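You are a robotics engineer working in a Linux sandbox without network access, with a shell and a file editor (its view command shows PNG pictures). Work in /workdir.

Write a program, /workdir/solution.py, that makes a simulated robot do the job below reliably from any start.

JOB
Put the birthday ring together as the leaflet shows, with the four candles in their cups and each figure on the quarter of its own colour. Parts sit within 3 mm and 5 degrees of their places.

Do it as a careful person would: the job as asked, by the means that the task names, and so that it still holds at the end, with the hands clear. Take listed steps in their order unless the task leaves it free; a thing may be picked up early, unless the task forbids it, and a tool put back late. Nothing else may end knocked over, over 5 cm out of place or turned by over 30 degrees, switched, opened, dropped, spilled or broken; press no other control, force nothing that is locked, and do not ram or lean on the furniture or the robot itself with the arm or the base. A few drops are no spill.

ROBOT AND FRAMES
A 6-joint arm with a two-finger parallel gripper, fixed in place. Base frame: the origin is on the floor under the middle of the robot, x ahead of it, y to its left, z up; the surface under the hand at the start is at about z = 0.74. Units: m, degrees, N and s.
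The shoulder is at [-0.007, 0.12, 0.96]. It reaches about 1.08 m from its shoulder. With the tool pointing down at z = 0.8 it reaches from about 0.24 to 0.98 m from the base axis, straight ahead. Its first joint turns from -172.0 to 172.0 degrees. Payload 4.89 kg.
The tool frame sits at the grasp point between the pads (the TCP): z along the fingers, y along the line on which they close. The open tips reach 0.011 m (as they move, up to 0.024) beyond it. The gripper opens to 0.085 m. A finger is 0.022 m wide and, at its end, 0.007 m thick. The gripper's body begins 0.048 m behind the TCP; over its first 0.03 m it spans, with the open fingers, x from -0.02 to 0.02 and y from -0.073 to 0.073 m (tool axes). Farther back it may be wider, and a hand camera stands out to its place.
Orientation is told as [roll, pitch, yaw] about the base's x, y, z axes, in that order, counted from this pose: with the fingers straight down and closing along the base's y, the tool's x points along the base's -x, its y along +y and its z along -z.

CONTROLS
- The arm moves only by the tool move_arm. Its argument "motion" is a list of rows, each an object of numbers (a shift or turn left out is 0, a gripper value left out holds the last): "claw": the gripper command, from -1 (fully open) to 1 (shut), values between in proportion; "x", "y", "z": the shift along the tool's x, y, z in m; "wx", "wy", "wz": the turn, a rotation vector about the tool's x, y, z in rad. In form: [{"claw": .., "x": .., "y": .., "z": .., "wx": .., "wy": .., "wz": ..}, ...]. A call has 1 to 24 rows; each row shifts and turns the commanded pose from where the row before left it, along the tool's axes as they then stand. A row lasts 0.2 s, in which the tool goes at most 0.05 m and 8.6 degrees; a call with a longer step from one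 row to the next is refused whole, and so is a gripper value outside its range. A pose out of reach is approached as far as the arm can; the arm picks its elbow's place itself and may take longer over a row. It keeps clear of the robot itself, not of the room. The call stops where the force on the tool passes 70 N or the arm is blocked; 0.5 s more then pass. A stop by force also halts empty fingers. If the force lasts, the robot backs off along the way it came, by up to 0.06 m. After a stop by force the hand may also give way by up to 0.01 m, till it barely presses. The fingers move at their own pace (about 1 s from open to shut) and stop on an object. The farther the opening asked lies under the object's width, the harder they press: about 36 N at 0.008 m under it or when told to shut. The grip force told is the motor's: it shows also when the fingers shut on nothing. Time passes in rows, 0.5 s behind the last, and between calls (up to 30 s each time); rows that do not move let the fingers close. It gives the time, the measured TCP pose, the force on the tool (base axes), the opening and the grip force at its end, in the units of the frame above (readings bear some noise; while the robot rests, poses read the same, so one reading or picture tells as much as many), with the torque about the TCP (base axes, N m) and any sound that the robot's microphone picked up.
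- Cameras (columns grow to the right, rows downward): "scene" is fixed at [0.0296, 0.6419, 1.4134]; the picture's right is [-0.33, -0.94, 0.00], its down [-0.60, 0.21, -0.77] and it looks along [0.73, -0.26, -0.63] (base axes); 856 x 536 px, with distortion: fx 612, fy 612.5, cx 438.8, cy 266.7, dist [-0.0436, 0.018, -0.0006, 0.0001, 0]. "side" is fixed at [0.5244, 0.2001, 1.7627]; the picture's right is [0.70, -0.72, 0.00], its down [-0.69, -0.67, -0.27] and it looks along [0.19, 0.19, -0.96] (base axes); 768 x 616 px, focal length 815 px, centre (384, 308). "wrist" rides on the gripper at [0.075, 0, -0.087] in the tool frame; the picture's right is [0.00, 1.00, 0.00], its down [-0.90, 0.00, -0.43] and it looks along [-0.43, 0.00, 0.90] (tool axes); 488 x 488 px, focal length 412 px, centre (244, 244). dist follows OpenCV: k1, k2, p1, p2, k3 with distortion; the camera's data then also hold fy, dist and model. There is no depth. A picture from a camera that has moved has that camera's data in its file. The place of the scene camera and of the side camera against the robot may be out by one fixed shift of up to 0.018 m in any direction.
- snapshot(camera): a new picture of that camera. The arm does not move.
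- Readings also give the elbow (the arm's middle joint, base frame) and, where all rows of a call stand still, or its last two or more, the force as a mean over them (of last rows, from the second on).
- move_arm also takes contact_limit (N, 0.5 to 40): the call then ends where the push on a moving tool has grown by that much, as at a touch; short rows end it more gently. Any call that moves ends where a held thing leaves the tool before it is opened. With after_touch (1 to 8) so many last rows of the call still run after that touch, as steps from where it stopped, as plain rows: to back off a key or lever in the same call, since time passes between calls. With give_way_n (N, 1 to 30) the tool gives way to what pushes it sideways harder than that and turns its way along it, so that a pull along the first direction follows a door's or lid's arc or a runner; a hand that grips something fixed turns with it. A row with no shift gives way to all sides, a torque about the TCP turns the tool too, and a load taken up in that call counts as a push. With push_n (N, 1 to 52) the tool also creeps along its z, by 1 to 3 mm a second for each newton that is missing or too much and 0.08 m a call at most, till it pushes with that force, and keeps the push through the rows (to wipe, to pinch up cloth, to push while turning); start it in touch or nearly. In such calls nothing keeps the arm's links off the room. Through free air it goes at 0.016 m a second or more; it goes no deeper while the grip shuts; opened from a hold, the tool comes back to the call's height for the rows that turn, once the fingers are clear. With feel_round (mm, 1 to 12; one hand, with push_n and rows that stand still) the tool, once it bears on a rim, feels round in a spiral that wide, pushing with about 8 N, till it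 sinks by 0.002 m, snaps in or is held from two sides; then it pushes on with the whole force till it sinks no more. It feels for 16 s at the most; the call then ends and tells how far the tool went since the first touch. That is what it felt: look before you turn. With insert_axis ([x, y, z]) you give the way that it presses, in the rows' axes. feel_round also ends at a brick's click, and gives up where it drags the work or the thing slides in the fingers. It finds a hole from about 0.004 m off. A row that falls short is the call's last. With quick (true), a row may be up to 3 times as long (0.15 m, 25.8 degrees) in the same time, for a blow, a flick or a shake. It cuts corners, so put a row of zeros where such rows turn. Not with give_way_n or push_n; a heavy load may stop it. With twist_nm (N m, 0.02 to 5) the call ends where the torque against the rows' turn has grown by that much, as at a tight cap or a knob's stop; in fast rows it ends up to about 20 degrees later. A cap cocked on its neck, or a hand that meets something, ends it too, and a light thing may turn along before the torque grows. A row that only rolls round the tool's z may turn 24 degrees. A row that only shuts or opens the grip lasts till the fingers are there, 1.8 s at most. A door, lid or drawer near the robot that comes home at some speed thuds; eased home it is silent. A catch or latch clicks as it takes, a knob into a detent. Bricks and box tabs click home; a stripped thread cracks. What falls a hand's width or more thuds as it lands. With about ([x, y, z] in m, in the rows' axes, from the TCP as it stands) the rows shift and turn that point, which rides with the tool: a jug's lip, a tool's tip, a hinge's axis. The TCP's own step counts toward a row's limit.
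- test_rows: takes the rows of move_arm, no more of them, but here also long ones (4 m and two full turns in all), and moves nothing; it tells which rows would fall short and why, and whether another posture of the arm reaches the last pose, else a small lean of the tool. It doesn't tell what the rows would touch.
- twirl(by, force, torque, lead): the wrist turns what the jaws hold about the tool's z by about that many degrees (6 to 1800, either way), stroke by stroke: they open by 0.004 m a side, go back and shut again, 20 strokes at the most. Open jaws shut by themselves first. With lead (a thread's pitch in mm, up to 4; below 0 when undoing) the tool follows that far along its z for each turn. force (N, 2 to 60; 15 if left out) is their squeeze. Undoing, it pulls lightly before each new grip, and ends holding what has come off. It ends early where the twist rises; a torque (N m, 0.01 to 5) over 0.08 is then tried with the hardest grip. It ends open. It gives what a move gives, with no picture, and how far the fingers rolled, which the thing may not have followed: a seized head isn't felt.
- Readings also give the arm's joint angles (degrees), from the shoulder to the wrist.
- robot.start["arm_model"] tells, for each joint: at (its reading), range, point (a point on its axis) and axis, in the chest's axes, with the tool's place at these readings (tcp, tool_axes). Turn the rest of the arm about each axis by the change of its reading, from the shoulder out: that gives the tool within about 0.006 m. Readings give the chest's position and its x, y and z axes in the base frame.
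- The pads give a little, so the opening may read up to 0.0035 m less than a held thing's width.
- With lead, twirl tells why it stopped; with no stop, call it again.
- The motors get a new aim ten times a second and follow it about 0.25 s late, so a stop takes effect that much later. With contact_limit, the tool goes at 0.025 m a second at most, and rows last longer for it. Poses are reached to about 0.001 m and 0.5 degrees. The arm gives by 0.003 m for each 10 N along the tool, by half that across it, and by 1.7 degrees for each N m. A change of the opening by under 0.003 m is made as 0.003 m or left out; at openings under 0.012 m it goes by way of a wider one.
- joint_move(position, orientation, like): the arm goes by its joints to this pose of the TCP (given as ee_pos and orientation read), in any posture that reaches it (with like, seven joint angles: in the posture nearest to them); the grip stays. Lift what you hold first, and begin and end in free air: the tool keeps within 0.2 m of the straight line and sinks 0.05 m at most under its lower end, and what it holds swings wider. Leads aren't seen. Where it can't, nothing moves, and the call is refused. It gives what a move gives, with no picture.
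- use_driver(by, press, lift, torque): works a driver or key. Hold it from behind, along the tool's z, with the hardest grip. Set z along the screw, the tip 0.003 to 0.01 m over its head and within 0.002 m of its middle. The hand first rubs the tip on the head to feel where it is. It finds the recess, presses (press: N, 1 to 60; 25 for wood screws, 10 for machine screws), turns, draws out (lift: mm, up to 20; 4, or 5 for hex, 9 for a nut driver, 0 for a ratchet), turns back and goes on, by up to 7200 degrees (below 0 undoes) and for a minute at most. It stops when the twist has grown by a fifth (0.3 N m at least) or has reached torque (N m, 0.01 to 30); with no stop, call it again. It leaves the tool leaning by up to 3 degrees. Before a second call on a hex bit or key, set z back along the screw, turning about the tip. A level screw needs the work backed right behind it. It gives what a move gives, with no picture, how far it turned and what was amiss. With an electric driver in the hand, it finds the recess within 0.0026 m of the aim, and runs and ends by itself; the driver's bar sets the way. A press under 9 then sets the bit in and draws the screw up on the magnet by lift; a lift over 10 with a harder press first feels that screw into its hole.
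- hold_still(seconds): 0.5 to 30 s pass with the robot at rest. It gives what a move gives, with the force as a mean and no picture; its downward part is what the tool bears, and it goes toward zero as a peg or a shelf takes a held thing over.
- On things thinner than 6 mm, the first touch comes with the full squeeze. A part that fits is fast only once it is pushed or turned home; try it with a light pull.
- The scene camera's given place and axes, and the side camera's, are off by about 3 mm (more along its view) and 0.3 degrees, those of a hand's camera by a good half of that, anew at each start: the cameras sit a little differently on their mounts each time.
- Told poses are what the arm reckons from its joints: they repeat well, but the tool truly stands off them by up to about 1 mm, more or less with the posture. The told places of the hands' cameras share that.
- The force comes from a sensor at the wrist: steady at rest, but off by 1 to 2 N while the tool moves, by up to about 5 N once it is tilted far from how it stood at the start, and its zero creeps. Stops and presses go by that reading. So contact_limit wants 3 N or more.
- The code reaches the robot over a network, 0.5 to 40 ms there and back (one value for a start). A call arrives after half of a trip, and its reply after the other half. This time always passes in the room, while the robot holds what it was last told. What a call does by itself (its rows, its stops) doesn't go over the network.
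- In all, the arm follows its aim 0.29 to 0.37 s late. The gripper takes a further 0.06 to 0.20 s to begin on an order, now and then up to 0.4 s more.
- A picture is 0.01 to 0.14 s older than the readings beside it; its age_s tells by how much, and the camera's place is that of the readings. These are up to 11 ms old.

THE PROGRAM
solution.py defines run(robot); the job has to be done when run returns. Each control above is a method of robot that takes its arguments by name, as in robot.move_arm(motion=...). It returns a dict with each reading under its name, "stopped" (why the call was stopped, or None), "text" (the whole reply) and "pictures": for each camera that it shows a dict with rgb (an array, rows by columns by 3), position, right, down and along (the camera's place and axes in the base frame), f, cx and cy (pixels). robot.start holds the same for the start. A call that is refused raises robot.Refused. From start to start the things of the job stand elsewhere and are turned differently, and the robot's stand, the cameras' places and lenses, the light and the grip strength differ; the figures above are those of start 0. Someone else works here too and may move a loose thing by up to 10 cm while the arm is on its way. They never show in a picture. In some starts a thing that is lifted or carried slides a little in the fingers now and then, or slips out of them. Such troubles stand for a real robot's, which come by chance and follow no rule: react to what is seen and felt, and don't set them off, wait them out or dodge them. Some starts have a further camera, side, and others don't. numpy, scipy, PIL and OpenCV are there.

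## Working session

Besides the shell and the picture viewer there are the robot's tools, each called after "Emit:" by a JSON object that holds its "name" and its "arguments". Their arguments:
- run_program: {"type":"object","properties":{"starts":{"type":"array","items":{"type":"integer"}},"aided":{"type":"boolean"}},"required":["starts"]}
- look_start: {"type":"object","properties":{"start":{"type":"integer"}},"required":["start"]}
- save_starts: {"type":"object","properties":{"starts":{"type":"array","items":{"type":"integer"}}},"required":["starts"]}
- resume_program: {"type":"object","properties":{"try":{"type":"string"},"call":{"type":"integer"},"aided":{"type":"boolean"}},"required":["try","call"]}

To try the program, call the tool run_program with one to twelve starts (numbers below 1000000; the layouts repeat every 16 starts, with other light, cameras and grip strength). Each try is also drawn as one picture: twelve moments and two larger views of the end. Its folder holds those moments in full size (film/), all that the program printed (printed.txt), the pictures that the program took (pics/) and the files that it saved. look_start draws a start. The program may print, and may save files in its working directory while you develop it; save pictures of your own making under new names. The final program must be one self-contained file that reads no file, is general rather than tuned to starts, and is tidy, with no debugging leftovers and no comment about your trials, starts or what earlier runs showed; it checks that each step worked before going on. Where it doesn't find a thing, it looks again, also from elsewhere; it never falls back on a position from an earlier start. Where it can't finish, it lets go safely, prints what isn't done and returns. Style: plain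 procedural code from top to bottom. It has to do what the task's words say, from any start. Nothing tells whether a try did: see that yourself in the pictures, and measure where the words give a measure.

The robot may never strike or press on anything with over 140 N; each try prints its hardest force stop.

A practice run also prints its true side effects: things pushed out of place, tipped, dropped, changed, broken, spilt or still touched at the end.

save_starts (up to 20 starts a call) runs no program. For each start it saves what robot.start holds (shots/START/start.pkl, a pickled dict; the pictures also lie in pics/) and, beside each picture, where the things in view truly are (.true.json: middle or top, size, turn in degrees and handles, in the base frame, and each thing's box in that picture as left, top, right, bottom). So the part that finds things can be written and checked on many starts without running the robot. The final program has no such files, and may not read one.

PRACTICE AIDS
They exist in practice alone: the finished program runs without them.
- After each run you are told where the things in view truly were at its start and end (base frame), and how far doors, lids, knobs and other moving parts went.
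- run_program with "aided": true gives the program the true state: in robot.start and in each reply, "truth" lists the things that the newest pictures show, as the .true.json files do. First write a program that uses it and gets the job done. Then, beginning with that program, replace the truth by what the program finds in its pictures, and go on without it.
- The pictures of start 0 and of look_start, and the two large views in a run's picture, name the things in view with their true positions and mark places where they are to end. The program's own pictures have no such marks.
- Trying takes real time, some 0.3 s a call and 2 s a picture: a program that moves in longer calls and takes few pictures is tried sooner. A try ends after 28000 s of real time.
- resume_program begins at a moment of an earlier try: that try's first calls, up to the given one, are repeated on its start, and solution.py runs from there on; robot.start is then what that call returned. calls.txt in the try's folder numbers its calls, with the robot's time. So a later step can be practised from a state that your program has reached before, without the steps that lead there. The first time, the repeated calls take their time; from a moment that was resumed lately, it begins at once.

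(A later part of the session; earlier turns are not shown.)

View /workdir/v/side0.jpg

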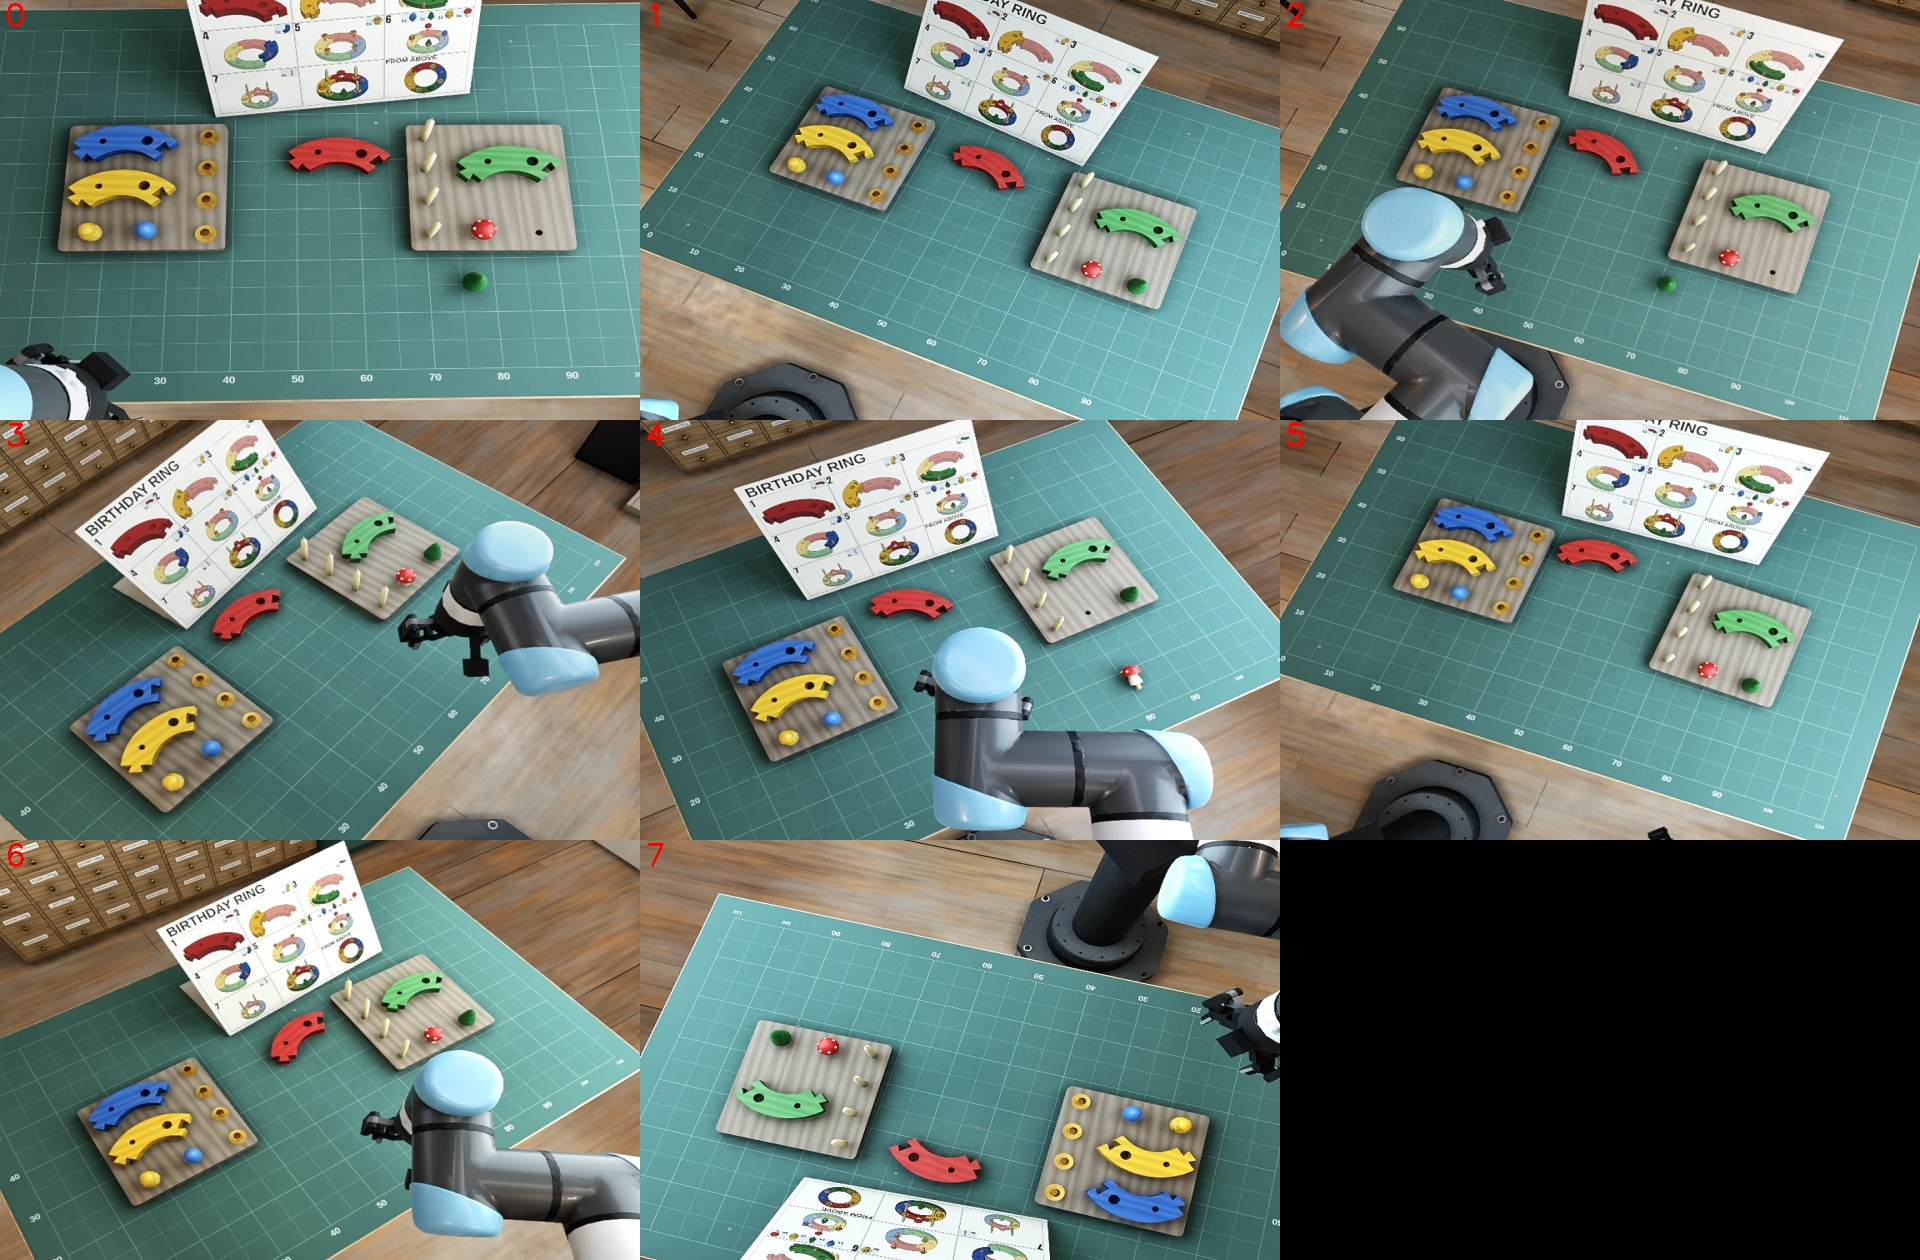

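View /workdir/v/side1.jpg

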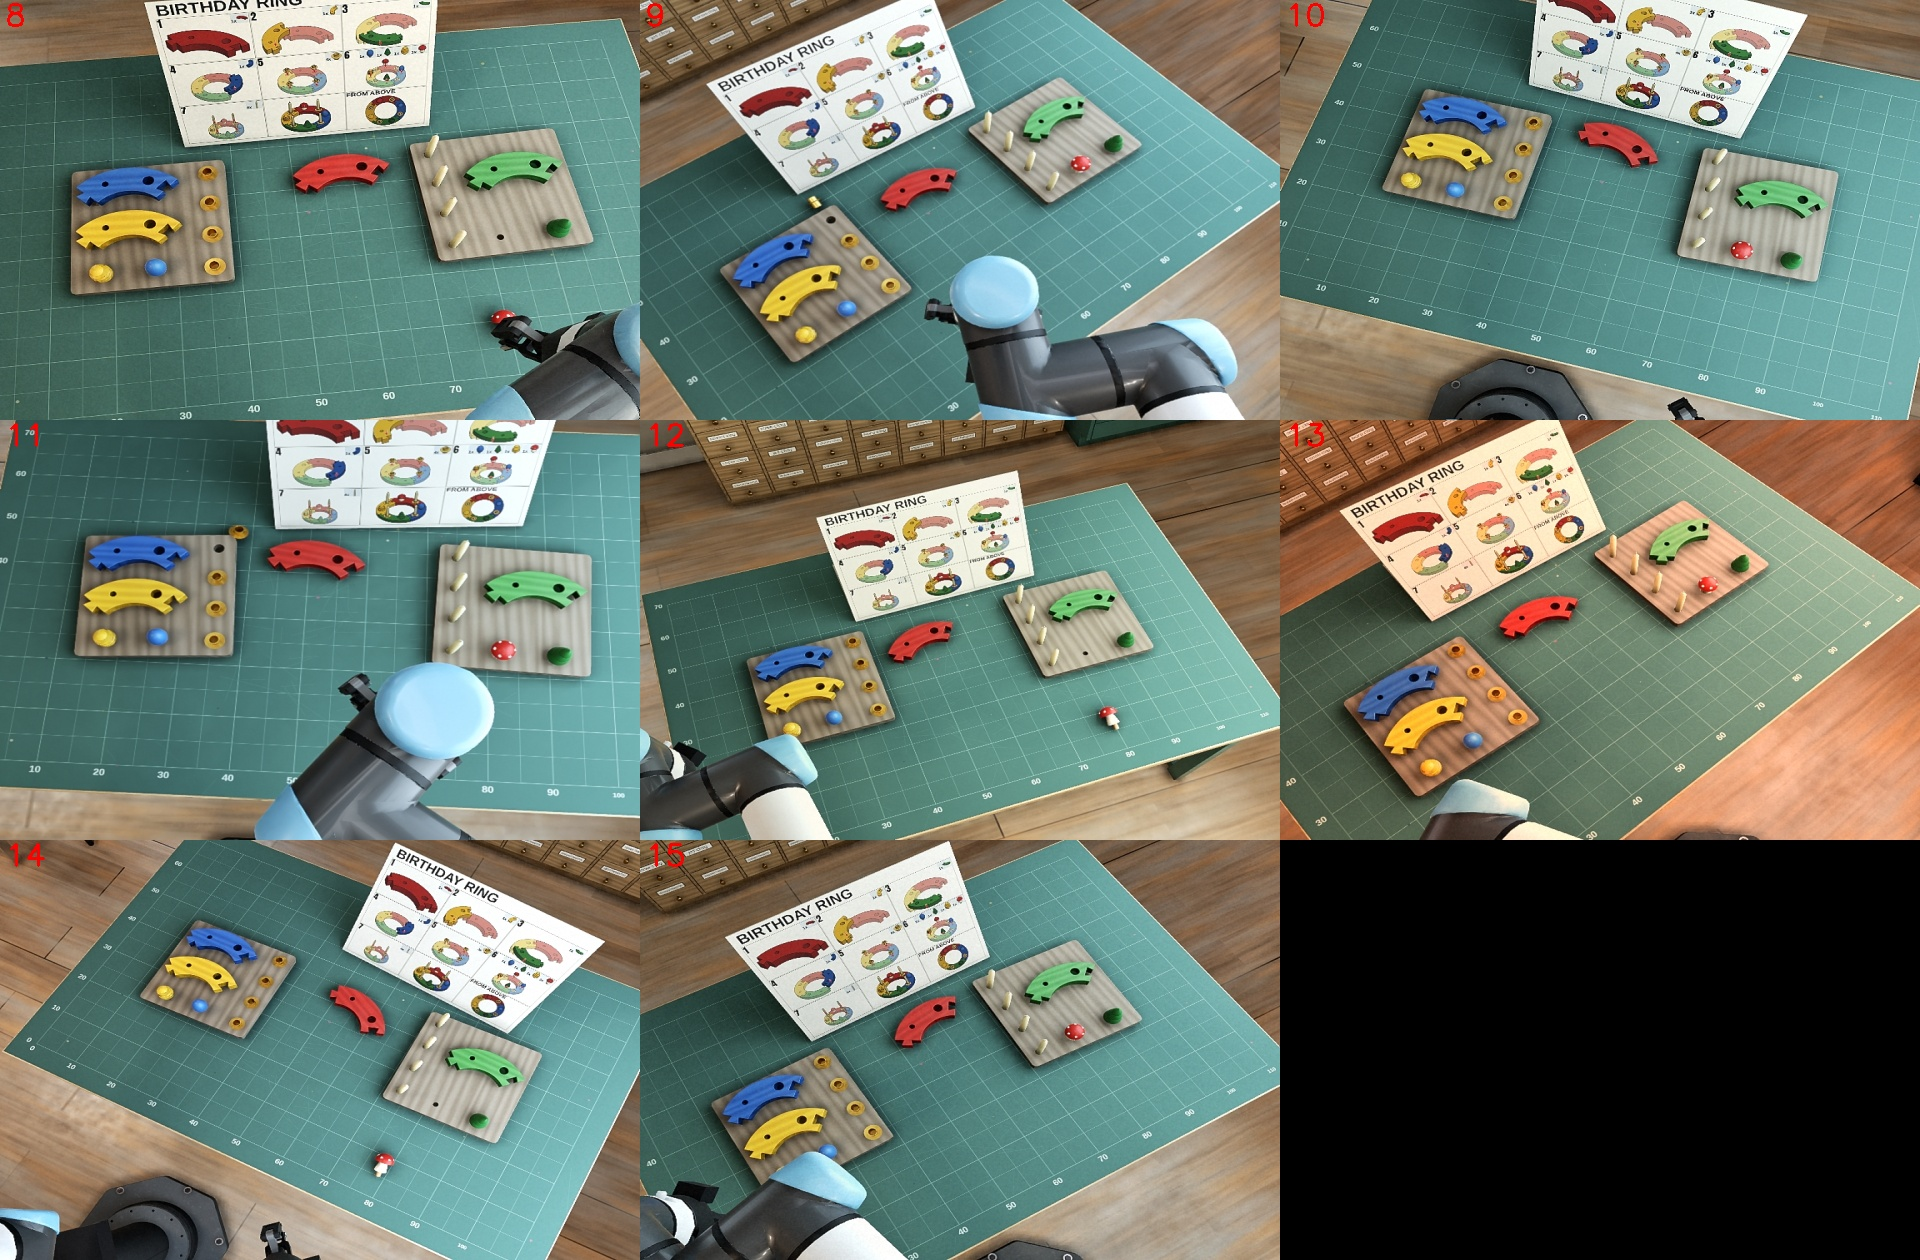

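View /workdir/v/scene0.jpg

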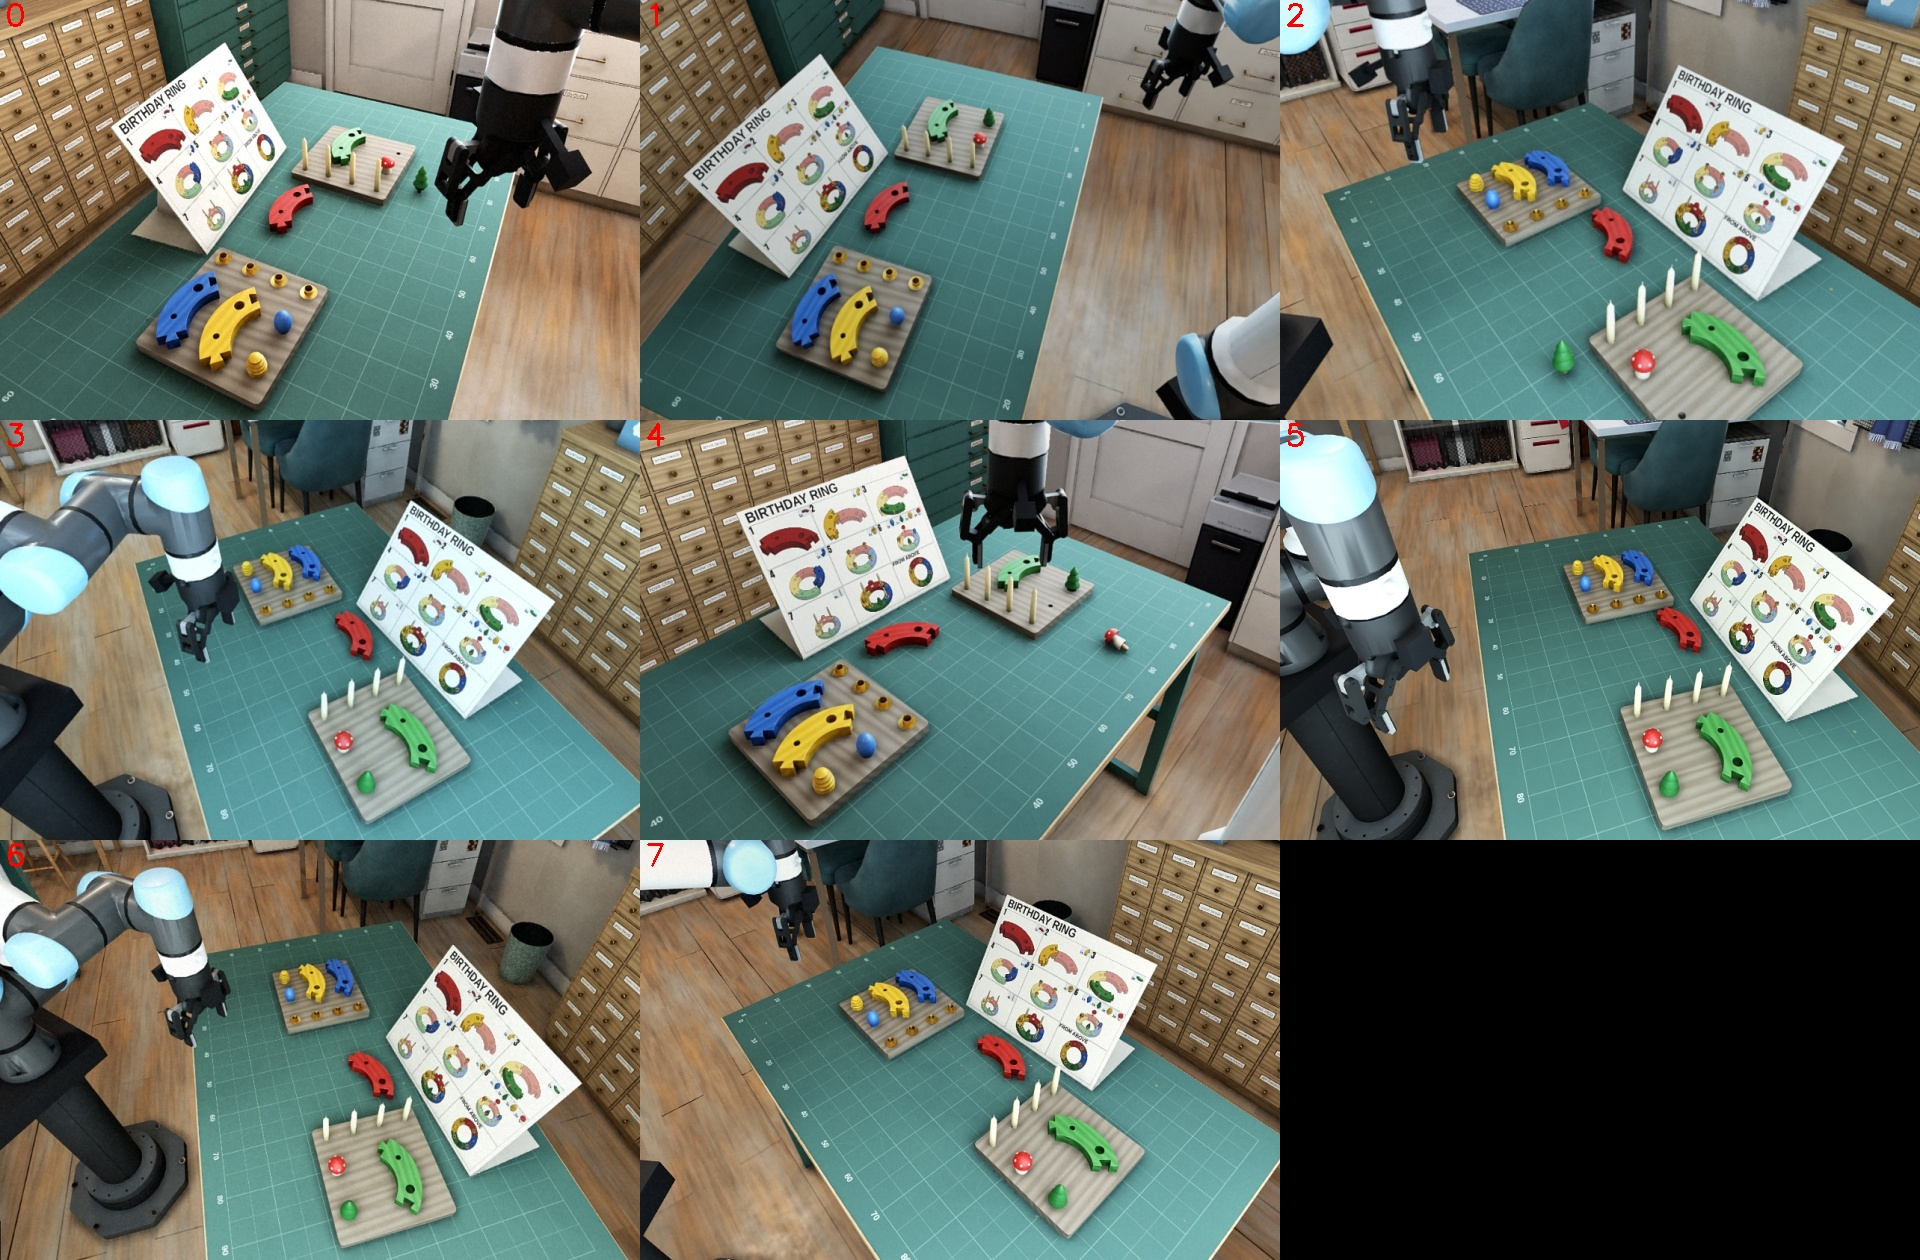

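```bash
cd /workdir && python3 -c "
import json,pickle,numpy as np
for i in range(16):
    s=pickle.load(open(f'shots/{i}/start.pkl','rb'))
    th={}
    for cam in ['side','scene','wrist']:
        for t in json.load(open(f'shots/{i}/pics/000_{cam}.true.json'))['things']:
            th[(t['name'],tuple(t['centre']))]=t
    print('==',i,s['ee_pos'],s['orientation'],s['joint angles'],s['chest position'],len(th))
    for k,t in sorted(th.items()):
        z=t['foot_top_z'][0]
        if 'quarter' in k[0] or t['tilt']!=0 or z<0.743 or i==0:
            print('   ',t['name'],t['centre'],t['size'],t['yaw'],t['tilt'],t['foot_top_z'],'r=%.2f'%np.hypot(*t['centre'][:2]), {a:b for a,b in t.items() if a not in ('name','centre','size','yaw','tilt','foot_top_z','box')})
"
```

```text
== 0 [0.3496, 0.3159, 1.083] [0.1, -0.1, -0.1] [29.2, -11.1, 0.0, 108.8, 97.8, 89.9, 29.3] [-0.0, -0.0001, 0.96] 16
    birthday candle [0.801, 0.234, 0.794] [0.013, 0.013, 0.1] -46.0 0 [0.744, 0.844] r=0.83 {}
    birthday candle [0.847, 0.279, 0.794] [0.013, 0.013, 0.1] -46.0 0 [0.744, 0.844] r=0.89 {}
    birthday candle [0.893, 0.323, 0.794] [0.013, 0.013, 0.1] -46.0 0 [0.744, 0.844] r=0.95 {}
    birthday candle [0.938, 0.368, 0.794] [0.013, 0.013, 0.1] -46.0 0 [0.744, 0.844] r=1.01 {}
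    candle cup [0.567, 0.478, 0.758] [0.033, 0.033, 0.026] -45.0 0 [0.745, 0.771] r=0.74 {}
    candle cup [0.612, 0.523, 0.758] [0.033, 0.033, 0.026] -45.0 0 [0.745, 0.771] r=0.81 {}
    candle cup [0.658, 0.569, 0.758] [0.033, 0.033, 0.026] -45.0 0 [0.745, 0.771] r=0.87 {}
    candle cup [0.703, 0.614, 0.758] [0.033, 0.033, 0.026] -45.0 0 [0.745, 0.771] r=0.93 {}
    ring quarter [0.538, 0.63, 0.77] [0.162, 0.069, 0.022] -45.0 0 [0.759, 0.781] r=0.83 {}
    ring quarter [0.601, 0.693, 0.77] [0.162, 0.069, 0.022] -45.0 0 [0.759, 0.781] r=0.92 {}
    ring quarter [0.822, 0.441, 0.751] [0.162, 0.069, 0.022] -49.0 0 [0.74, 0.762] r=0.93 {}
    ring quarter [0.987, 0.236, 0.77] [0.162, 0.069, 0.022] -46.0 0 [0.759, 0.781] r=1.01 {}
    wooden beehive [0.448, 0.603, 0.771] [0.033, 0.033, 0.051] -45.0 0 [0.745, 0.796] r=0.75 {}
    wooden egg [0.508, 0.543, 0.772] [0.032, 0.032, 0.055] -45.0 0 [0.745, 0.8] r=0.74 {}
    wooden spruce [0.781, 0.127, 0.777] [0.036, 0.036, 0.074] -31.0 0 [0.74, 0.814] r=0.79 {}
    wooden toadstool [0.858, 0.181, 0.773] [0.038, 0.038, 0.056] -46.0 0 [0.745, 0.801] r=0.88 {}
== 1 [0.5549, -0.0802, 1.0725] [0.0, 0.0, 0.0] [-24.7, -0.4, 0.0, 100.7, 100.3, 90.0, -24.7] [0.0, 0.0, 0.96] 16
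    ring quarter [0.536, 0.628, 0.77] [0.162, 0.069, 0.022] -44.0 0 [0.759, 0.781] r=0.83 {}
    ring quarter [0.599, 0.693, 0.77] [0.162, 0.069, 0.022] -44.0 0 [0.759, 0.781] r=0.92 {}
    ring quarter [0.8, 0.466, 0.751] [0.162, 0.069, 0.022] -60.0 0 [0.74, 0.762] r=0.93 {}
    ring quarter [1.001, 0.228, 0.77] [0.162, 0.069, 0.022] -44.0 0 [0.759, 0.781] r=1.03 {}
== 2 [0.3352, 0.2925, 1.0409] [0.1, 0.0, -0.1] [27.3, -14.1, 0.0, 117.3, 103.2, 90.0, 27.3] [0.0, -0.0001, 0.9601] 16
    ring quarter [0.361, 0.594, 0.77] [0.162, 0.069, 0.022] -45.0 0 [0.759, 0.781] r=0.70 {}
    ring quarter [0.425, 0.658, 0.77] [0.162, 0.069, 0.022] -45.0 0 [0.759, 0.781] r=0.78 {}
    ring quarter [0.609, 0.462, 0.751] [0.162, 0.069, 0.022] -67.0 0 [0.74, 0.762] r=0.76 {}
    ring quarter [0.825, 0.19, 0.77] [0.162, 0.069, 0.022] -45.0 0 [0.759, 0.781] r=0.85 {}
    wooden spruce [0.571, 0.132, 0.777] [0.036, 0.036, 0.074] -89.0 0 [0.74, 0.814] r=0.59 {}
== 3 [0.5185, 0.2125, 0.9917] [0.0, 0.0, 0.0] [9.5, 3.4, 0.0, 109.1, 112.5, 90.0, 9.5] [-0.0, -0.0002, 0.96] 16
    ring quarter [0.427, 0.666, 0.77] [0.162, 0.069, 0.022] -47.0 0 [0.759, 0.781] r=0.79 {}
    ring quarter [0.492, 0.728, 0.77] [0.162, 0.069, 0.022] -47.0 0 [0.759, 0.781] r=0.88 {}
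    ring quarter [0.705, 0.516, 0.751] [0.162, 0.069, 0.022] -52.0 0 [0.74, 0.762] r=0.87 {}
    ring quarter [0.889, 0.268, 0.77] [0.162, 0.069, 0.022] -45.0 0 [0.759, 0.781] r=0.93 {}
== 4 [0.474, 0.2717, 1.0614] [0.1, -0.1, 0.1] [17.5, -1.0, 0.0, 103.0, 102.1, 89.9, 17.5] [-0.0, -0.0, 0.96] 16
    ring quarter [0.426, 0.591, 0.77] [0.162, 0.069, 0.022] -44.0 0 [0.759, 0.781] r=0.73 {}
    ring quarter [0.489, 0.655, 0.77] [0.162, 0.069, 0.022] -44.0 0 [0.759, 0.781] r=0.82 {}
    ring quarter [0.7, 0.46, 0.751] [0.162, 0.069, 0.022] -76.0 0 [0.74, 0.762] r=0.84 {}
    ring quarter [0.911, 0.183, 0.77] [0.162, 0.069, 0.022] -45.0 0 [0.759, 0.781] r=0.93 {}
    wooden toadstool [0.659, 0.006, 0.755] [0.038, 0.038, 0.056] -50.0 74 [0.726, 0.784] r=0.66 {}
== 5 [0.63, -0.0857, 1.0433] [0.1, 0.0, 0.1] [-22.1, 10.8, 0.0, 92.8, 103.6, 89.9, -22.2] [-0.0001, 0.0, 0.96] 16
    ring quarter [0.538, 0.63, 0.77] [0.162, 0.069, 0.022] -45.0 0 [0.759, 0.781] r=0.83 {}
    ring quarter [0.601, 0.694, 0.77] [0.162, 0.069, 0.022] -45.0 0 [0.759, 0.781] r=0.92 {}
    ring quarter [0.794, 0.523, 0.751] [0.162, 0.069, 0.022] -37.0 0 [0.74, 0.762] r=0.95 {}
    ring quarter [0.992, 0.229, 0.77] [0.162, 0.069, 0.022] -47.0 0 [0.759, 0.781] r=1.02 {}
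== 6 [0.5565, 0.1928, 0.9946] [0.0, 0.0, 0.0] [6.6, 6.9, 0.0, 104.8, 111.7, 90.0, 6.6] [0.0002, 0.0002, 0.9601] 16
    ring quarter [0.538, 0.63, 0.77] [0.162, 0.069, 0.022] -45.0 0 [0.759, 0.781] r=0.83 {}
    ring quarter [0.601, 0.693, 0.77] [0.162, 0.069, 0.022] -45.0 0 [0.759, 0.781] r=0.92 {}
    ring quarter [0.841, 0.426, 0.751] [0.162, 0.069, 0.022] -27.0 0 [0.74, 0.762] r=0.94 {}
    ring quarter [1.009, 0.213, 0.77] [0.162, 0.069, 0.022] -46.0 0 [0.759, 0.781] r=1.03 {}
== 7 [0.3663, 0.5281, 1.0173] [0.0, 0.0, 0.0] [47.2, 16.3, 0.0, 89.8, 106.0, 90.0, 47.2] [0.0, 0.0, 0.96] 16
    ring quarter [0.502, 0.665, 0.77] [0.162, 0.069, 0.022] -45.0 0 [0.759, 0.781] r=0.83 {}
    ring quarter [0.566, 0.729, 0.77] [0.162, 0.069, 0.022] -45.0 0 [0.759, 0.781] r=0.92 {}
    ring quarter [0.815, 0.497, 0.751] [0.162, 0.069, 0.022] -52.0 0 [0.74, 0.762] r=0.95 {}
    ring quarter [0.983, 0.258, 0.77] [0.162, 0.069, 0.022] -43.0 0 [0.759, 0.781] r=1.02 {}
== 8 [0.5604, 0.0033, 1.0311] [0.0, -0.1, 0.0] [-15.2, 0.8, 0.0, 105.8, 106.7, 90.0, -15.1] [0.0, -0.0001, 0.9602] 16
    ring quarter [0.432, 0.594, 0.77] [0.162, 0.069, 0.022] -45.0 0 [0.759, 0.781] r=0.73 {}
    ring quarter [0.495, 0.658, 0.77] [0.162, 0.069, 0.022] -45.0 0 [0.759, 0.781] r=0.82 {}
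    ring quarter [0.739, 0.412, 0.751] [0.162, 0.069, 0.022] -42.0 0 [0.74, 0.762] r=0.85 {}
    ring quarter [0.912, 0.191, 0.77] [0.162, 0.069, 0.022] -43.0 0 [0.759, 0.781] r=0.93 {}
    wooden toadstool [0.651, 0.028, 0.755] [0.038, 0.038, 0.056] 86.0 74 [0.726, 0.784] r=0.65 {}
== 9 [0.4535, 0.281, 0.9861] [0.0, 0.0, 0.0] [19.4, 0.7, 0.0, 112.8, 113.5, 90.0, 19.5] [0.0002, 0.0001, 0.96] 16
    candle cup [0.708, 0.619, 0.753] [0.033, 0.033, 0.026] -39.0 66 [0.728, 0.778] r=0.94 {}
    ring quarter [0.502, 0.594, 0.77] [0.162, 0.069, 0.022] -45.0 0 [0.759, 0.781] r=0.78 {}
    ring quarter [0.566, 0.658, 0.77] [0.162, 0.069, 0.022] -45.0 0 [0.759, 0.781] r=0.87 {}
    ring quarter [0.772, 0.427, 0.751] [0.162, 0.069, 0.022] -56.0 0 [0.74, 0.762] r=0.88 {}
    ring quarter [0.982, 0.183, 0.77] [0.162, 0.069, 0.022] -45.0 0 [0.759, 0.781] r=1.00 {}
== 10 [0.4446, -0.0048, 1.0027] [-0.1, -0.1, 0.1] [-21.1, -15.2, 0.0, 123.9, 108.8, 90.0, -21.2] [0.0, 0.0, 0.9598] 16
    ring quarter [0.361, 0.665, 0.77] [0.162, 0.069, 0.022] -45.0 0 [0.759, 0.781] r=0.76 {}
    ring quarter [0.424, 0.729, 0.77] [0.162, 0.069, 0.022] -45.0 0 [0.759, 0.781] r=0.84 {}
    ring quarter [0.643, 0.532, 0.751] [0.162, 0.069, 0.022] -62.0 0 [0.74, 0.762] r=0.83 {}
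    ring quarter [0.827, 0.277, 0.77] [0.162, 0.069, 0.022] -43.0 0 [0.759, 0.781] r=0.87 {}
== 11 [0.5149, 0.2094, 1.0771] [0.0, 0.0, 0.0] [9.2, -0.5, 0.0, 100.2, 99.6, 90.0, 9.3] [0.0001, -0.0, 0.96] 16
    candle cup [0.632, 0.662, 0.754] [0.033, 0.033, 0.026] -142.0 16 [0.736, 0.773] r=0.92 {}
    ring quarter [0.419, 0.662, 0.77] [0.162, 0.069, 0.022] -42.0 0 [0.759, 0.781] r=0.78 {}
    ring quarter [0.479, 0.729, 0.77] [0.162, 0.069, 0.022] -42.0 0 [0.759, 0.781] r=0.87 {}
    ring quarter [0.693, 0.532, 0.751] [0.162, 0.069, 0.022] -54.0 0 [0.74, 0.762] r=0.87 {}
    ring quarter [0.907, 0.244, 0.77] [0.162, 0.069, 0.022] -48.0 0 [0.759, 0.781] r=0.94 {}
== 12 [0.2443, 0.5003, 1.0569] [0.0, 0.0, 0.0] [55.2, 4.5, 0.0, 98.0, 102.5, 90.0, 55.2] [0.0001, -0.0, 0.9602] 16
    ring quarter [0.538, 0.559, 0.77] [0.162, 0.069, 0.022] -45.0 0 [0.759, 0.781] r=0.78 {}
    ring quarter [0.601, 0.623, 0.77] [0.162, 0.069, 0.022] -45.0 0 [0.759, 0.781] r=0.87 {}
    ring quarter [0.777, 0.42, 0.751] [0.162, 0.069, 0.022] -30.0 0 [0.74, 0.762] r=0.88 {}
    ring quarter [1.017, 0.147, 0.77] [0.162, 0.069, 0.022] -45.0 0 [0.759, 0.781] r=1.03 {}
    wooden toadstool [0.751, -0.018, 0.755] [0.038, 0.038, 0.056] -17.0 74 [0.722, 0.788] r=0.75 {}
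== 13 [0.0969, 0.5722, 0.9847] [0.0, 0.0, 0.0] [72.8, 12.8, 0.0, 99.3, 112.2, 90.0, 72.8] [-0.0, 0.0002, 0.9599] 16
    ring quarter [0.397, 0.636, 0.77] [0.162, 0.069, 0.022] -47.0 0 [0.759, 0.781] r=0.75 {}
    ring quarter [0.464, 0.697, 0.77] [0.162, 0.069, 0.022] -47.0 0 [0.759, 0.781] r=0.84 {}
    ring quarter [0.665, 0.473, 0.751] [0.162, 0.069, 0.022] -60.0 0 [0.74, 0.762] r=0.82 {}
    ring quarter [0.879, 0.211, 0.77] [0.162, 0.069, 0.022] -46.0 0 [0.759, 0.781] r=0.90 {}
== 14 [0.4979, -0.0091, 0.9901] [0.0, 0.0, 0.0] [-19.0, -6.1, 0.0, 118.7, 112.6, 90.0, -19.0] [0.0001, 0.0001, 0.9598] 16
    ring quarter [0.489, 0.668, 0.77] [0.162, 0.069, 0.022] -43.0 0 [0.759, 0.781] r=0.83 {}
    ring quarter [0.551, 0.734, 0.77] [0.162, 0.069, 0.022] -43.0 0 [0.759, 0.781] r=0.92 {}
    ring quarter [0.783, 0.48, 0.751] [0.162, 0.069, 0.022] -71.0 0 [0.74, 0.762] r=0.92 {}
    ring quarter [0.979, 0.265, 0.77] [0.162, 0.069, 0.022] -44.0 0 [0.759, 0.781] r=1.01 {}
    wooden toadstool [0.706, 0.098, 0.755] [0.038, 0.038, 0.056] 141.0 74 [0.728, 0.783] r=0.71 {}
== 15 [0.2286, 0.5775, 1.0339] [0.0, 0.0, 0.0] [60.9, 14.5, 0.0, 89.7, 104.1, 90.0, 60.9] [0.0, -0.0, 0.96] 16
    ring quarter [0.393, 0.628, 0.77] [0.162, 0.069, 0.022] -43.0 0 [0.759, 0.781] r=0.74 {}
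    ring quarter [0.454, 0.693, 0.77] [0.162, 0.069, 0.022] -43.0 0 [0.759, 0.781] r=0.83 {}
    ring quarter [0.713, 0.456, 0.751] [0.162, 0.069, 0.022] -32.0 0 [0.74, 0.762] r=0.85 {}
    ring quarter [0.872, 0.221, 0.77] [0.162, 0.069, 0.022] -47.0 0 [0.759, 0.781] r=0.90 {}
```

Emit:
{"name": "look_start", "arguments": {"start": 9}}

```text
t: 0.0
ee_pos: [0.4535, 0.281, 0.9861]
orientation: [0.0, 0.0, 0.0]
ft_force: [0.0, 0.0, 0.0]
torque: [0.0, 0.0, 0.0]
grip_width: 0.0851
grasp_force: 0.0
joint angles: [19.4, 0.7, 0.0, 112.8, 113.5, 90.0, 19.5]
elbow: [0.063, 0.0079, 1.3849]
chest position: [0.0002, 0.0001, 0.96]
chest axes: [[1.0, 0.0, 0.0], [0.0, 1.0, 0.0], [0.0, 0.0, 1.0]]
pictures: runs/002_start9/pics/000_scene.png, runs/002_start9/pics/000_wrist.png, runs/002_start9/pics/000_side.png
```

View /workdir/runs/002_start9/pics/000_side.png

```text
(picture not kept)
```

```bash
cd /workdir && python3 -c "
import cv2,numpy as np
a=cv2.imread('shots/11/pics/000_side.png')[0:260,260:700]
b=cv2.imread('shots/8/pics/000_side.png')[0:260,160:600]
cv2.imwrite('v/a.png',cv2.resize(np.vstack([a,b]),None,fx=3,fy=3,interpolation=cv2.INTER_CUBIC))
"
```

```text
(no output)
```

View /workdir/v/a.png

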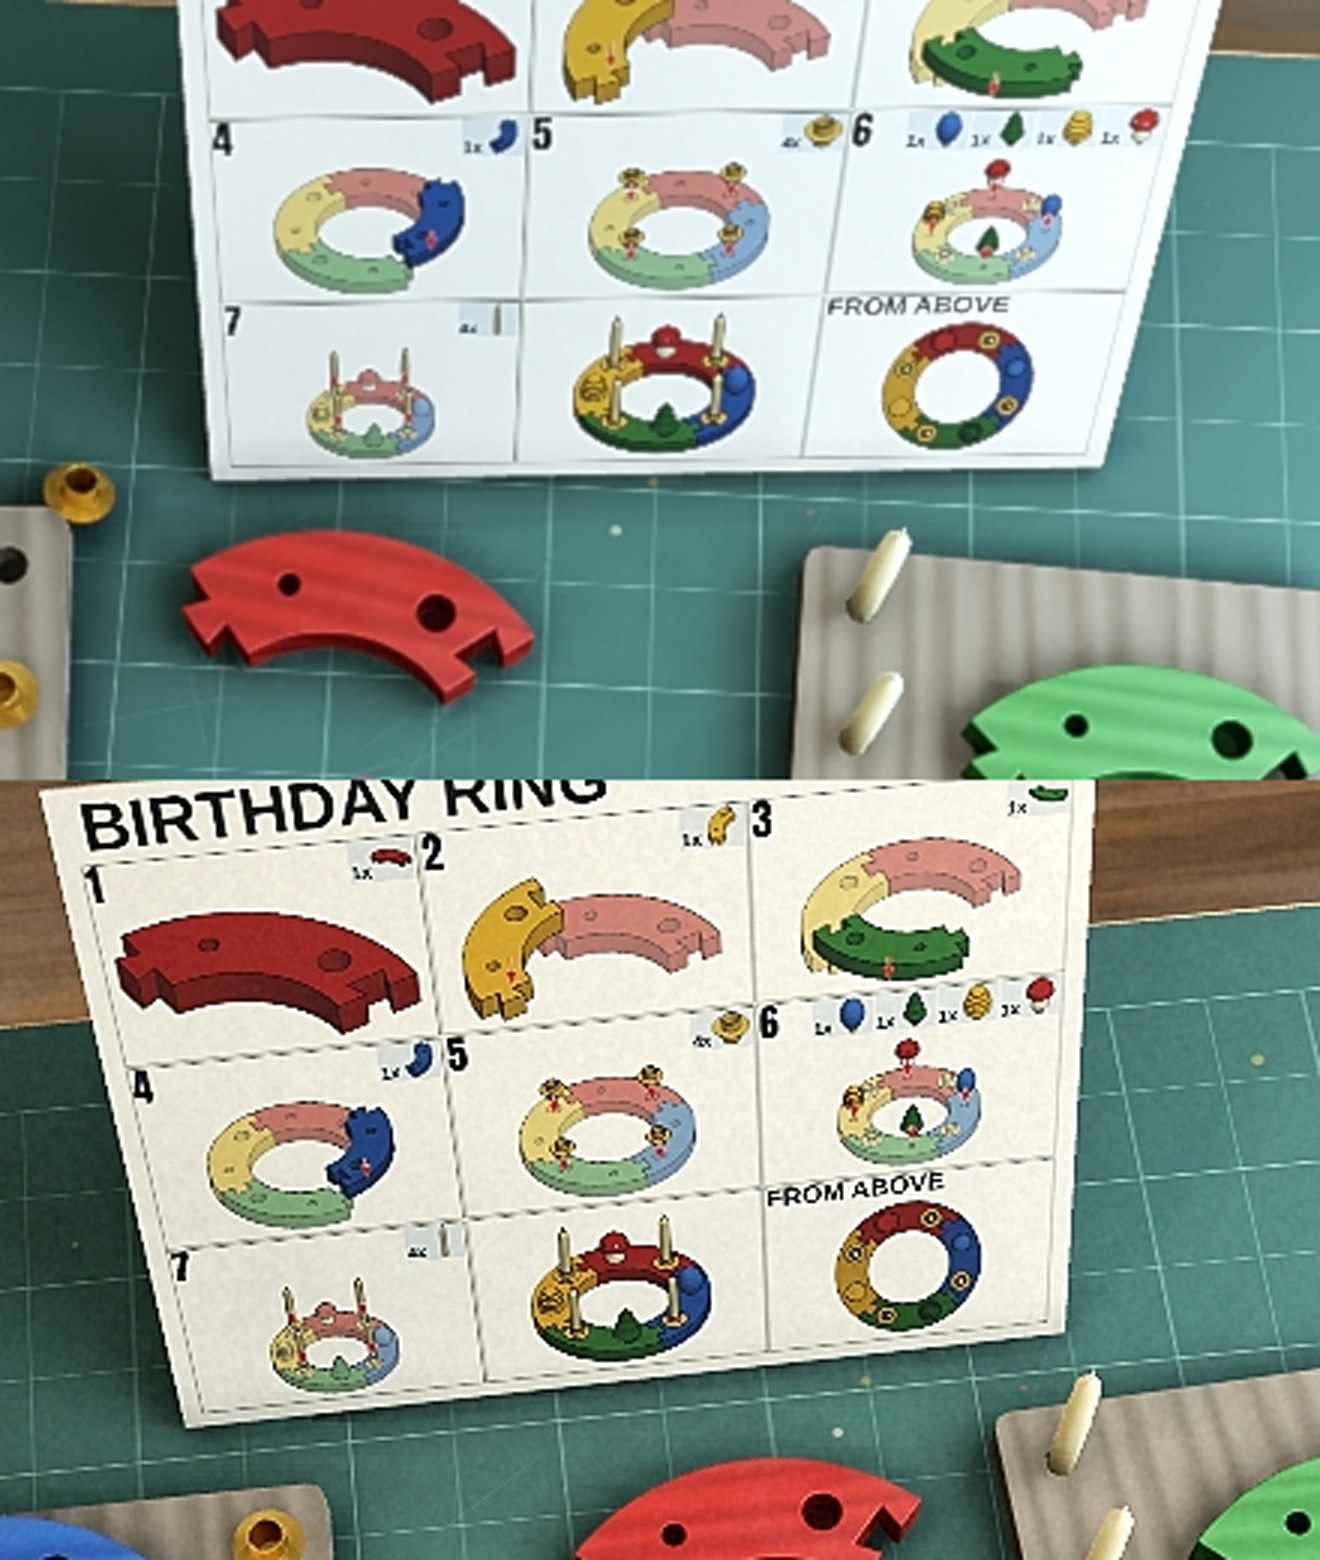

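Emit:
{"name": "save_starts", "arguments": {"starts": [16,18,20,25,27,100,101,102,103,104,105,106,107,108,109,110,111,112,113,114]}}

```text
shots/16: start.pkl, pics/000_scene.true.json, pics/000_wrist.true.json, pics/000_side.true.json
shots/18: start.pkl, pics/000_scene.true.json, pics/000_wrist.true.json, pics/000_side.true.json
shots/20: start.pkl, pics/000_scene.true.json, pics/000_wrist.true.json, pics/000_side.true.json
shots/25: start.pkl, pics/000_scene.true.json, pics/000_wrist.true.json, pics/000_side.true.json
shots/27: start.pkl, pics/000_scene.true.json, pics/000_wrist.true.json, pics/000_side.true.json
shots/100: start.pkl, pics/000_scene.true.json, pics/000_wrist.true.json, pics/000_side.true.json
shots/101: start.pkl, pics/000_scene.true.json, pics/000_wrist.true.json, pics/000_side.true.json
shots/102: start.pkl, pics/000_scene.true.json, pics/000_wrist.true.json, pics/000_side.true.json
shots/103: start.pkl, pics/000_scene.true.json, pics/000_wrist.true.json, pics/000_side.true.json
shots/104: start.pkl, pics/000_scene.true.json, pics/000_wrist.true.json, pics/000_side.true.json
shots/105: start.pkl, pics/000_scene.true.json, pics/000_wrist.true.json, pics/000_side.true.json
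shots/106: start.pkl, pics/000_scene.true.json, pics/000_wrist.true.json, pics/000_side.true.json
shots/107: start.pkl, pics/000_scene.true.json, pics/000_wrist.true.json, pics/000_side.true.json
shots/108: start.pkl, pics/000_scene.true.json, pics/000_wrist.true.json, pics/000_side.true.json
shots/109: start.pkl, pics/000_scene.true.json, pics/000_wrist.true.json, pics/000_side.true.json
shots/110: start.pkl, pics/000_scene.true.json, pics/000_wrist.true.json, pics/000_side.true.json
shots/111: start.pkl, pics/000_scene.true.json, pics/000_wrist.true.json, pics/000_side.true.json
shots/112: start.pkl, pics/000_scene.true.json, pics/000_wrist.true.json, pics/000_side.true.json
shots/113: start.pkl, pics/000_scene.true.json, pics/000_wrist.true.json, pics/000_side.true.json
shots/114: start.pkl, pics/000_scene.true.json, pics/000_wrist.true.json, pics/000_side.true.json
```

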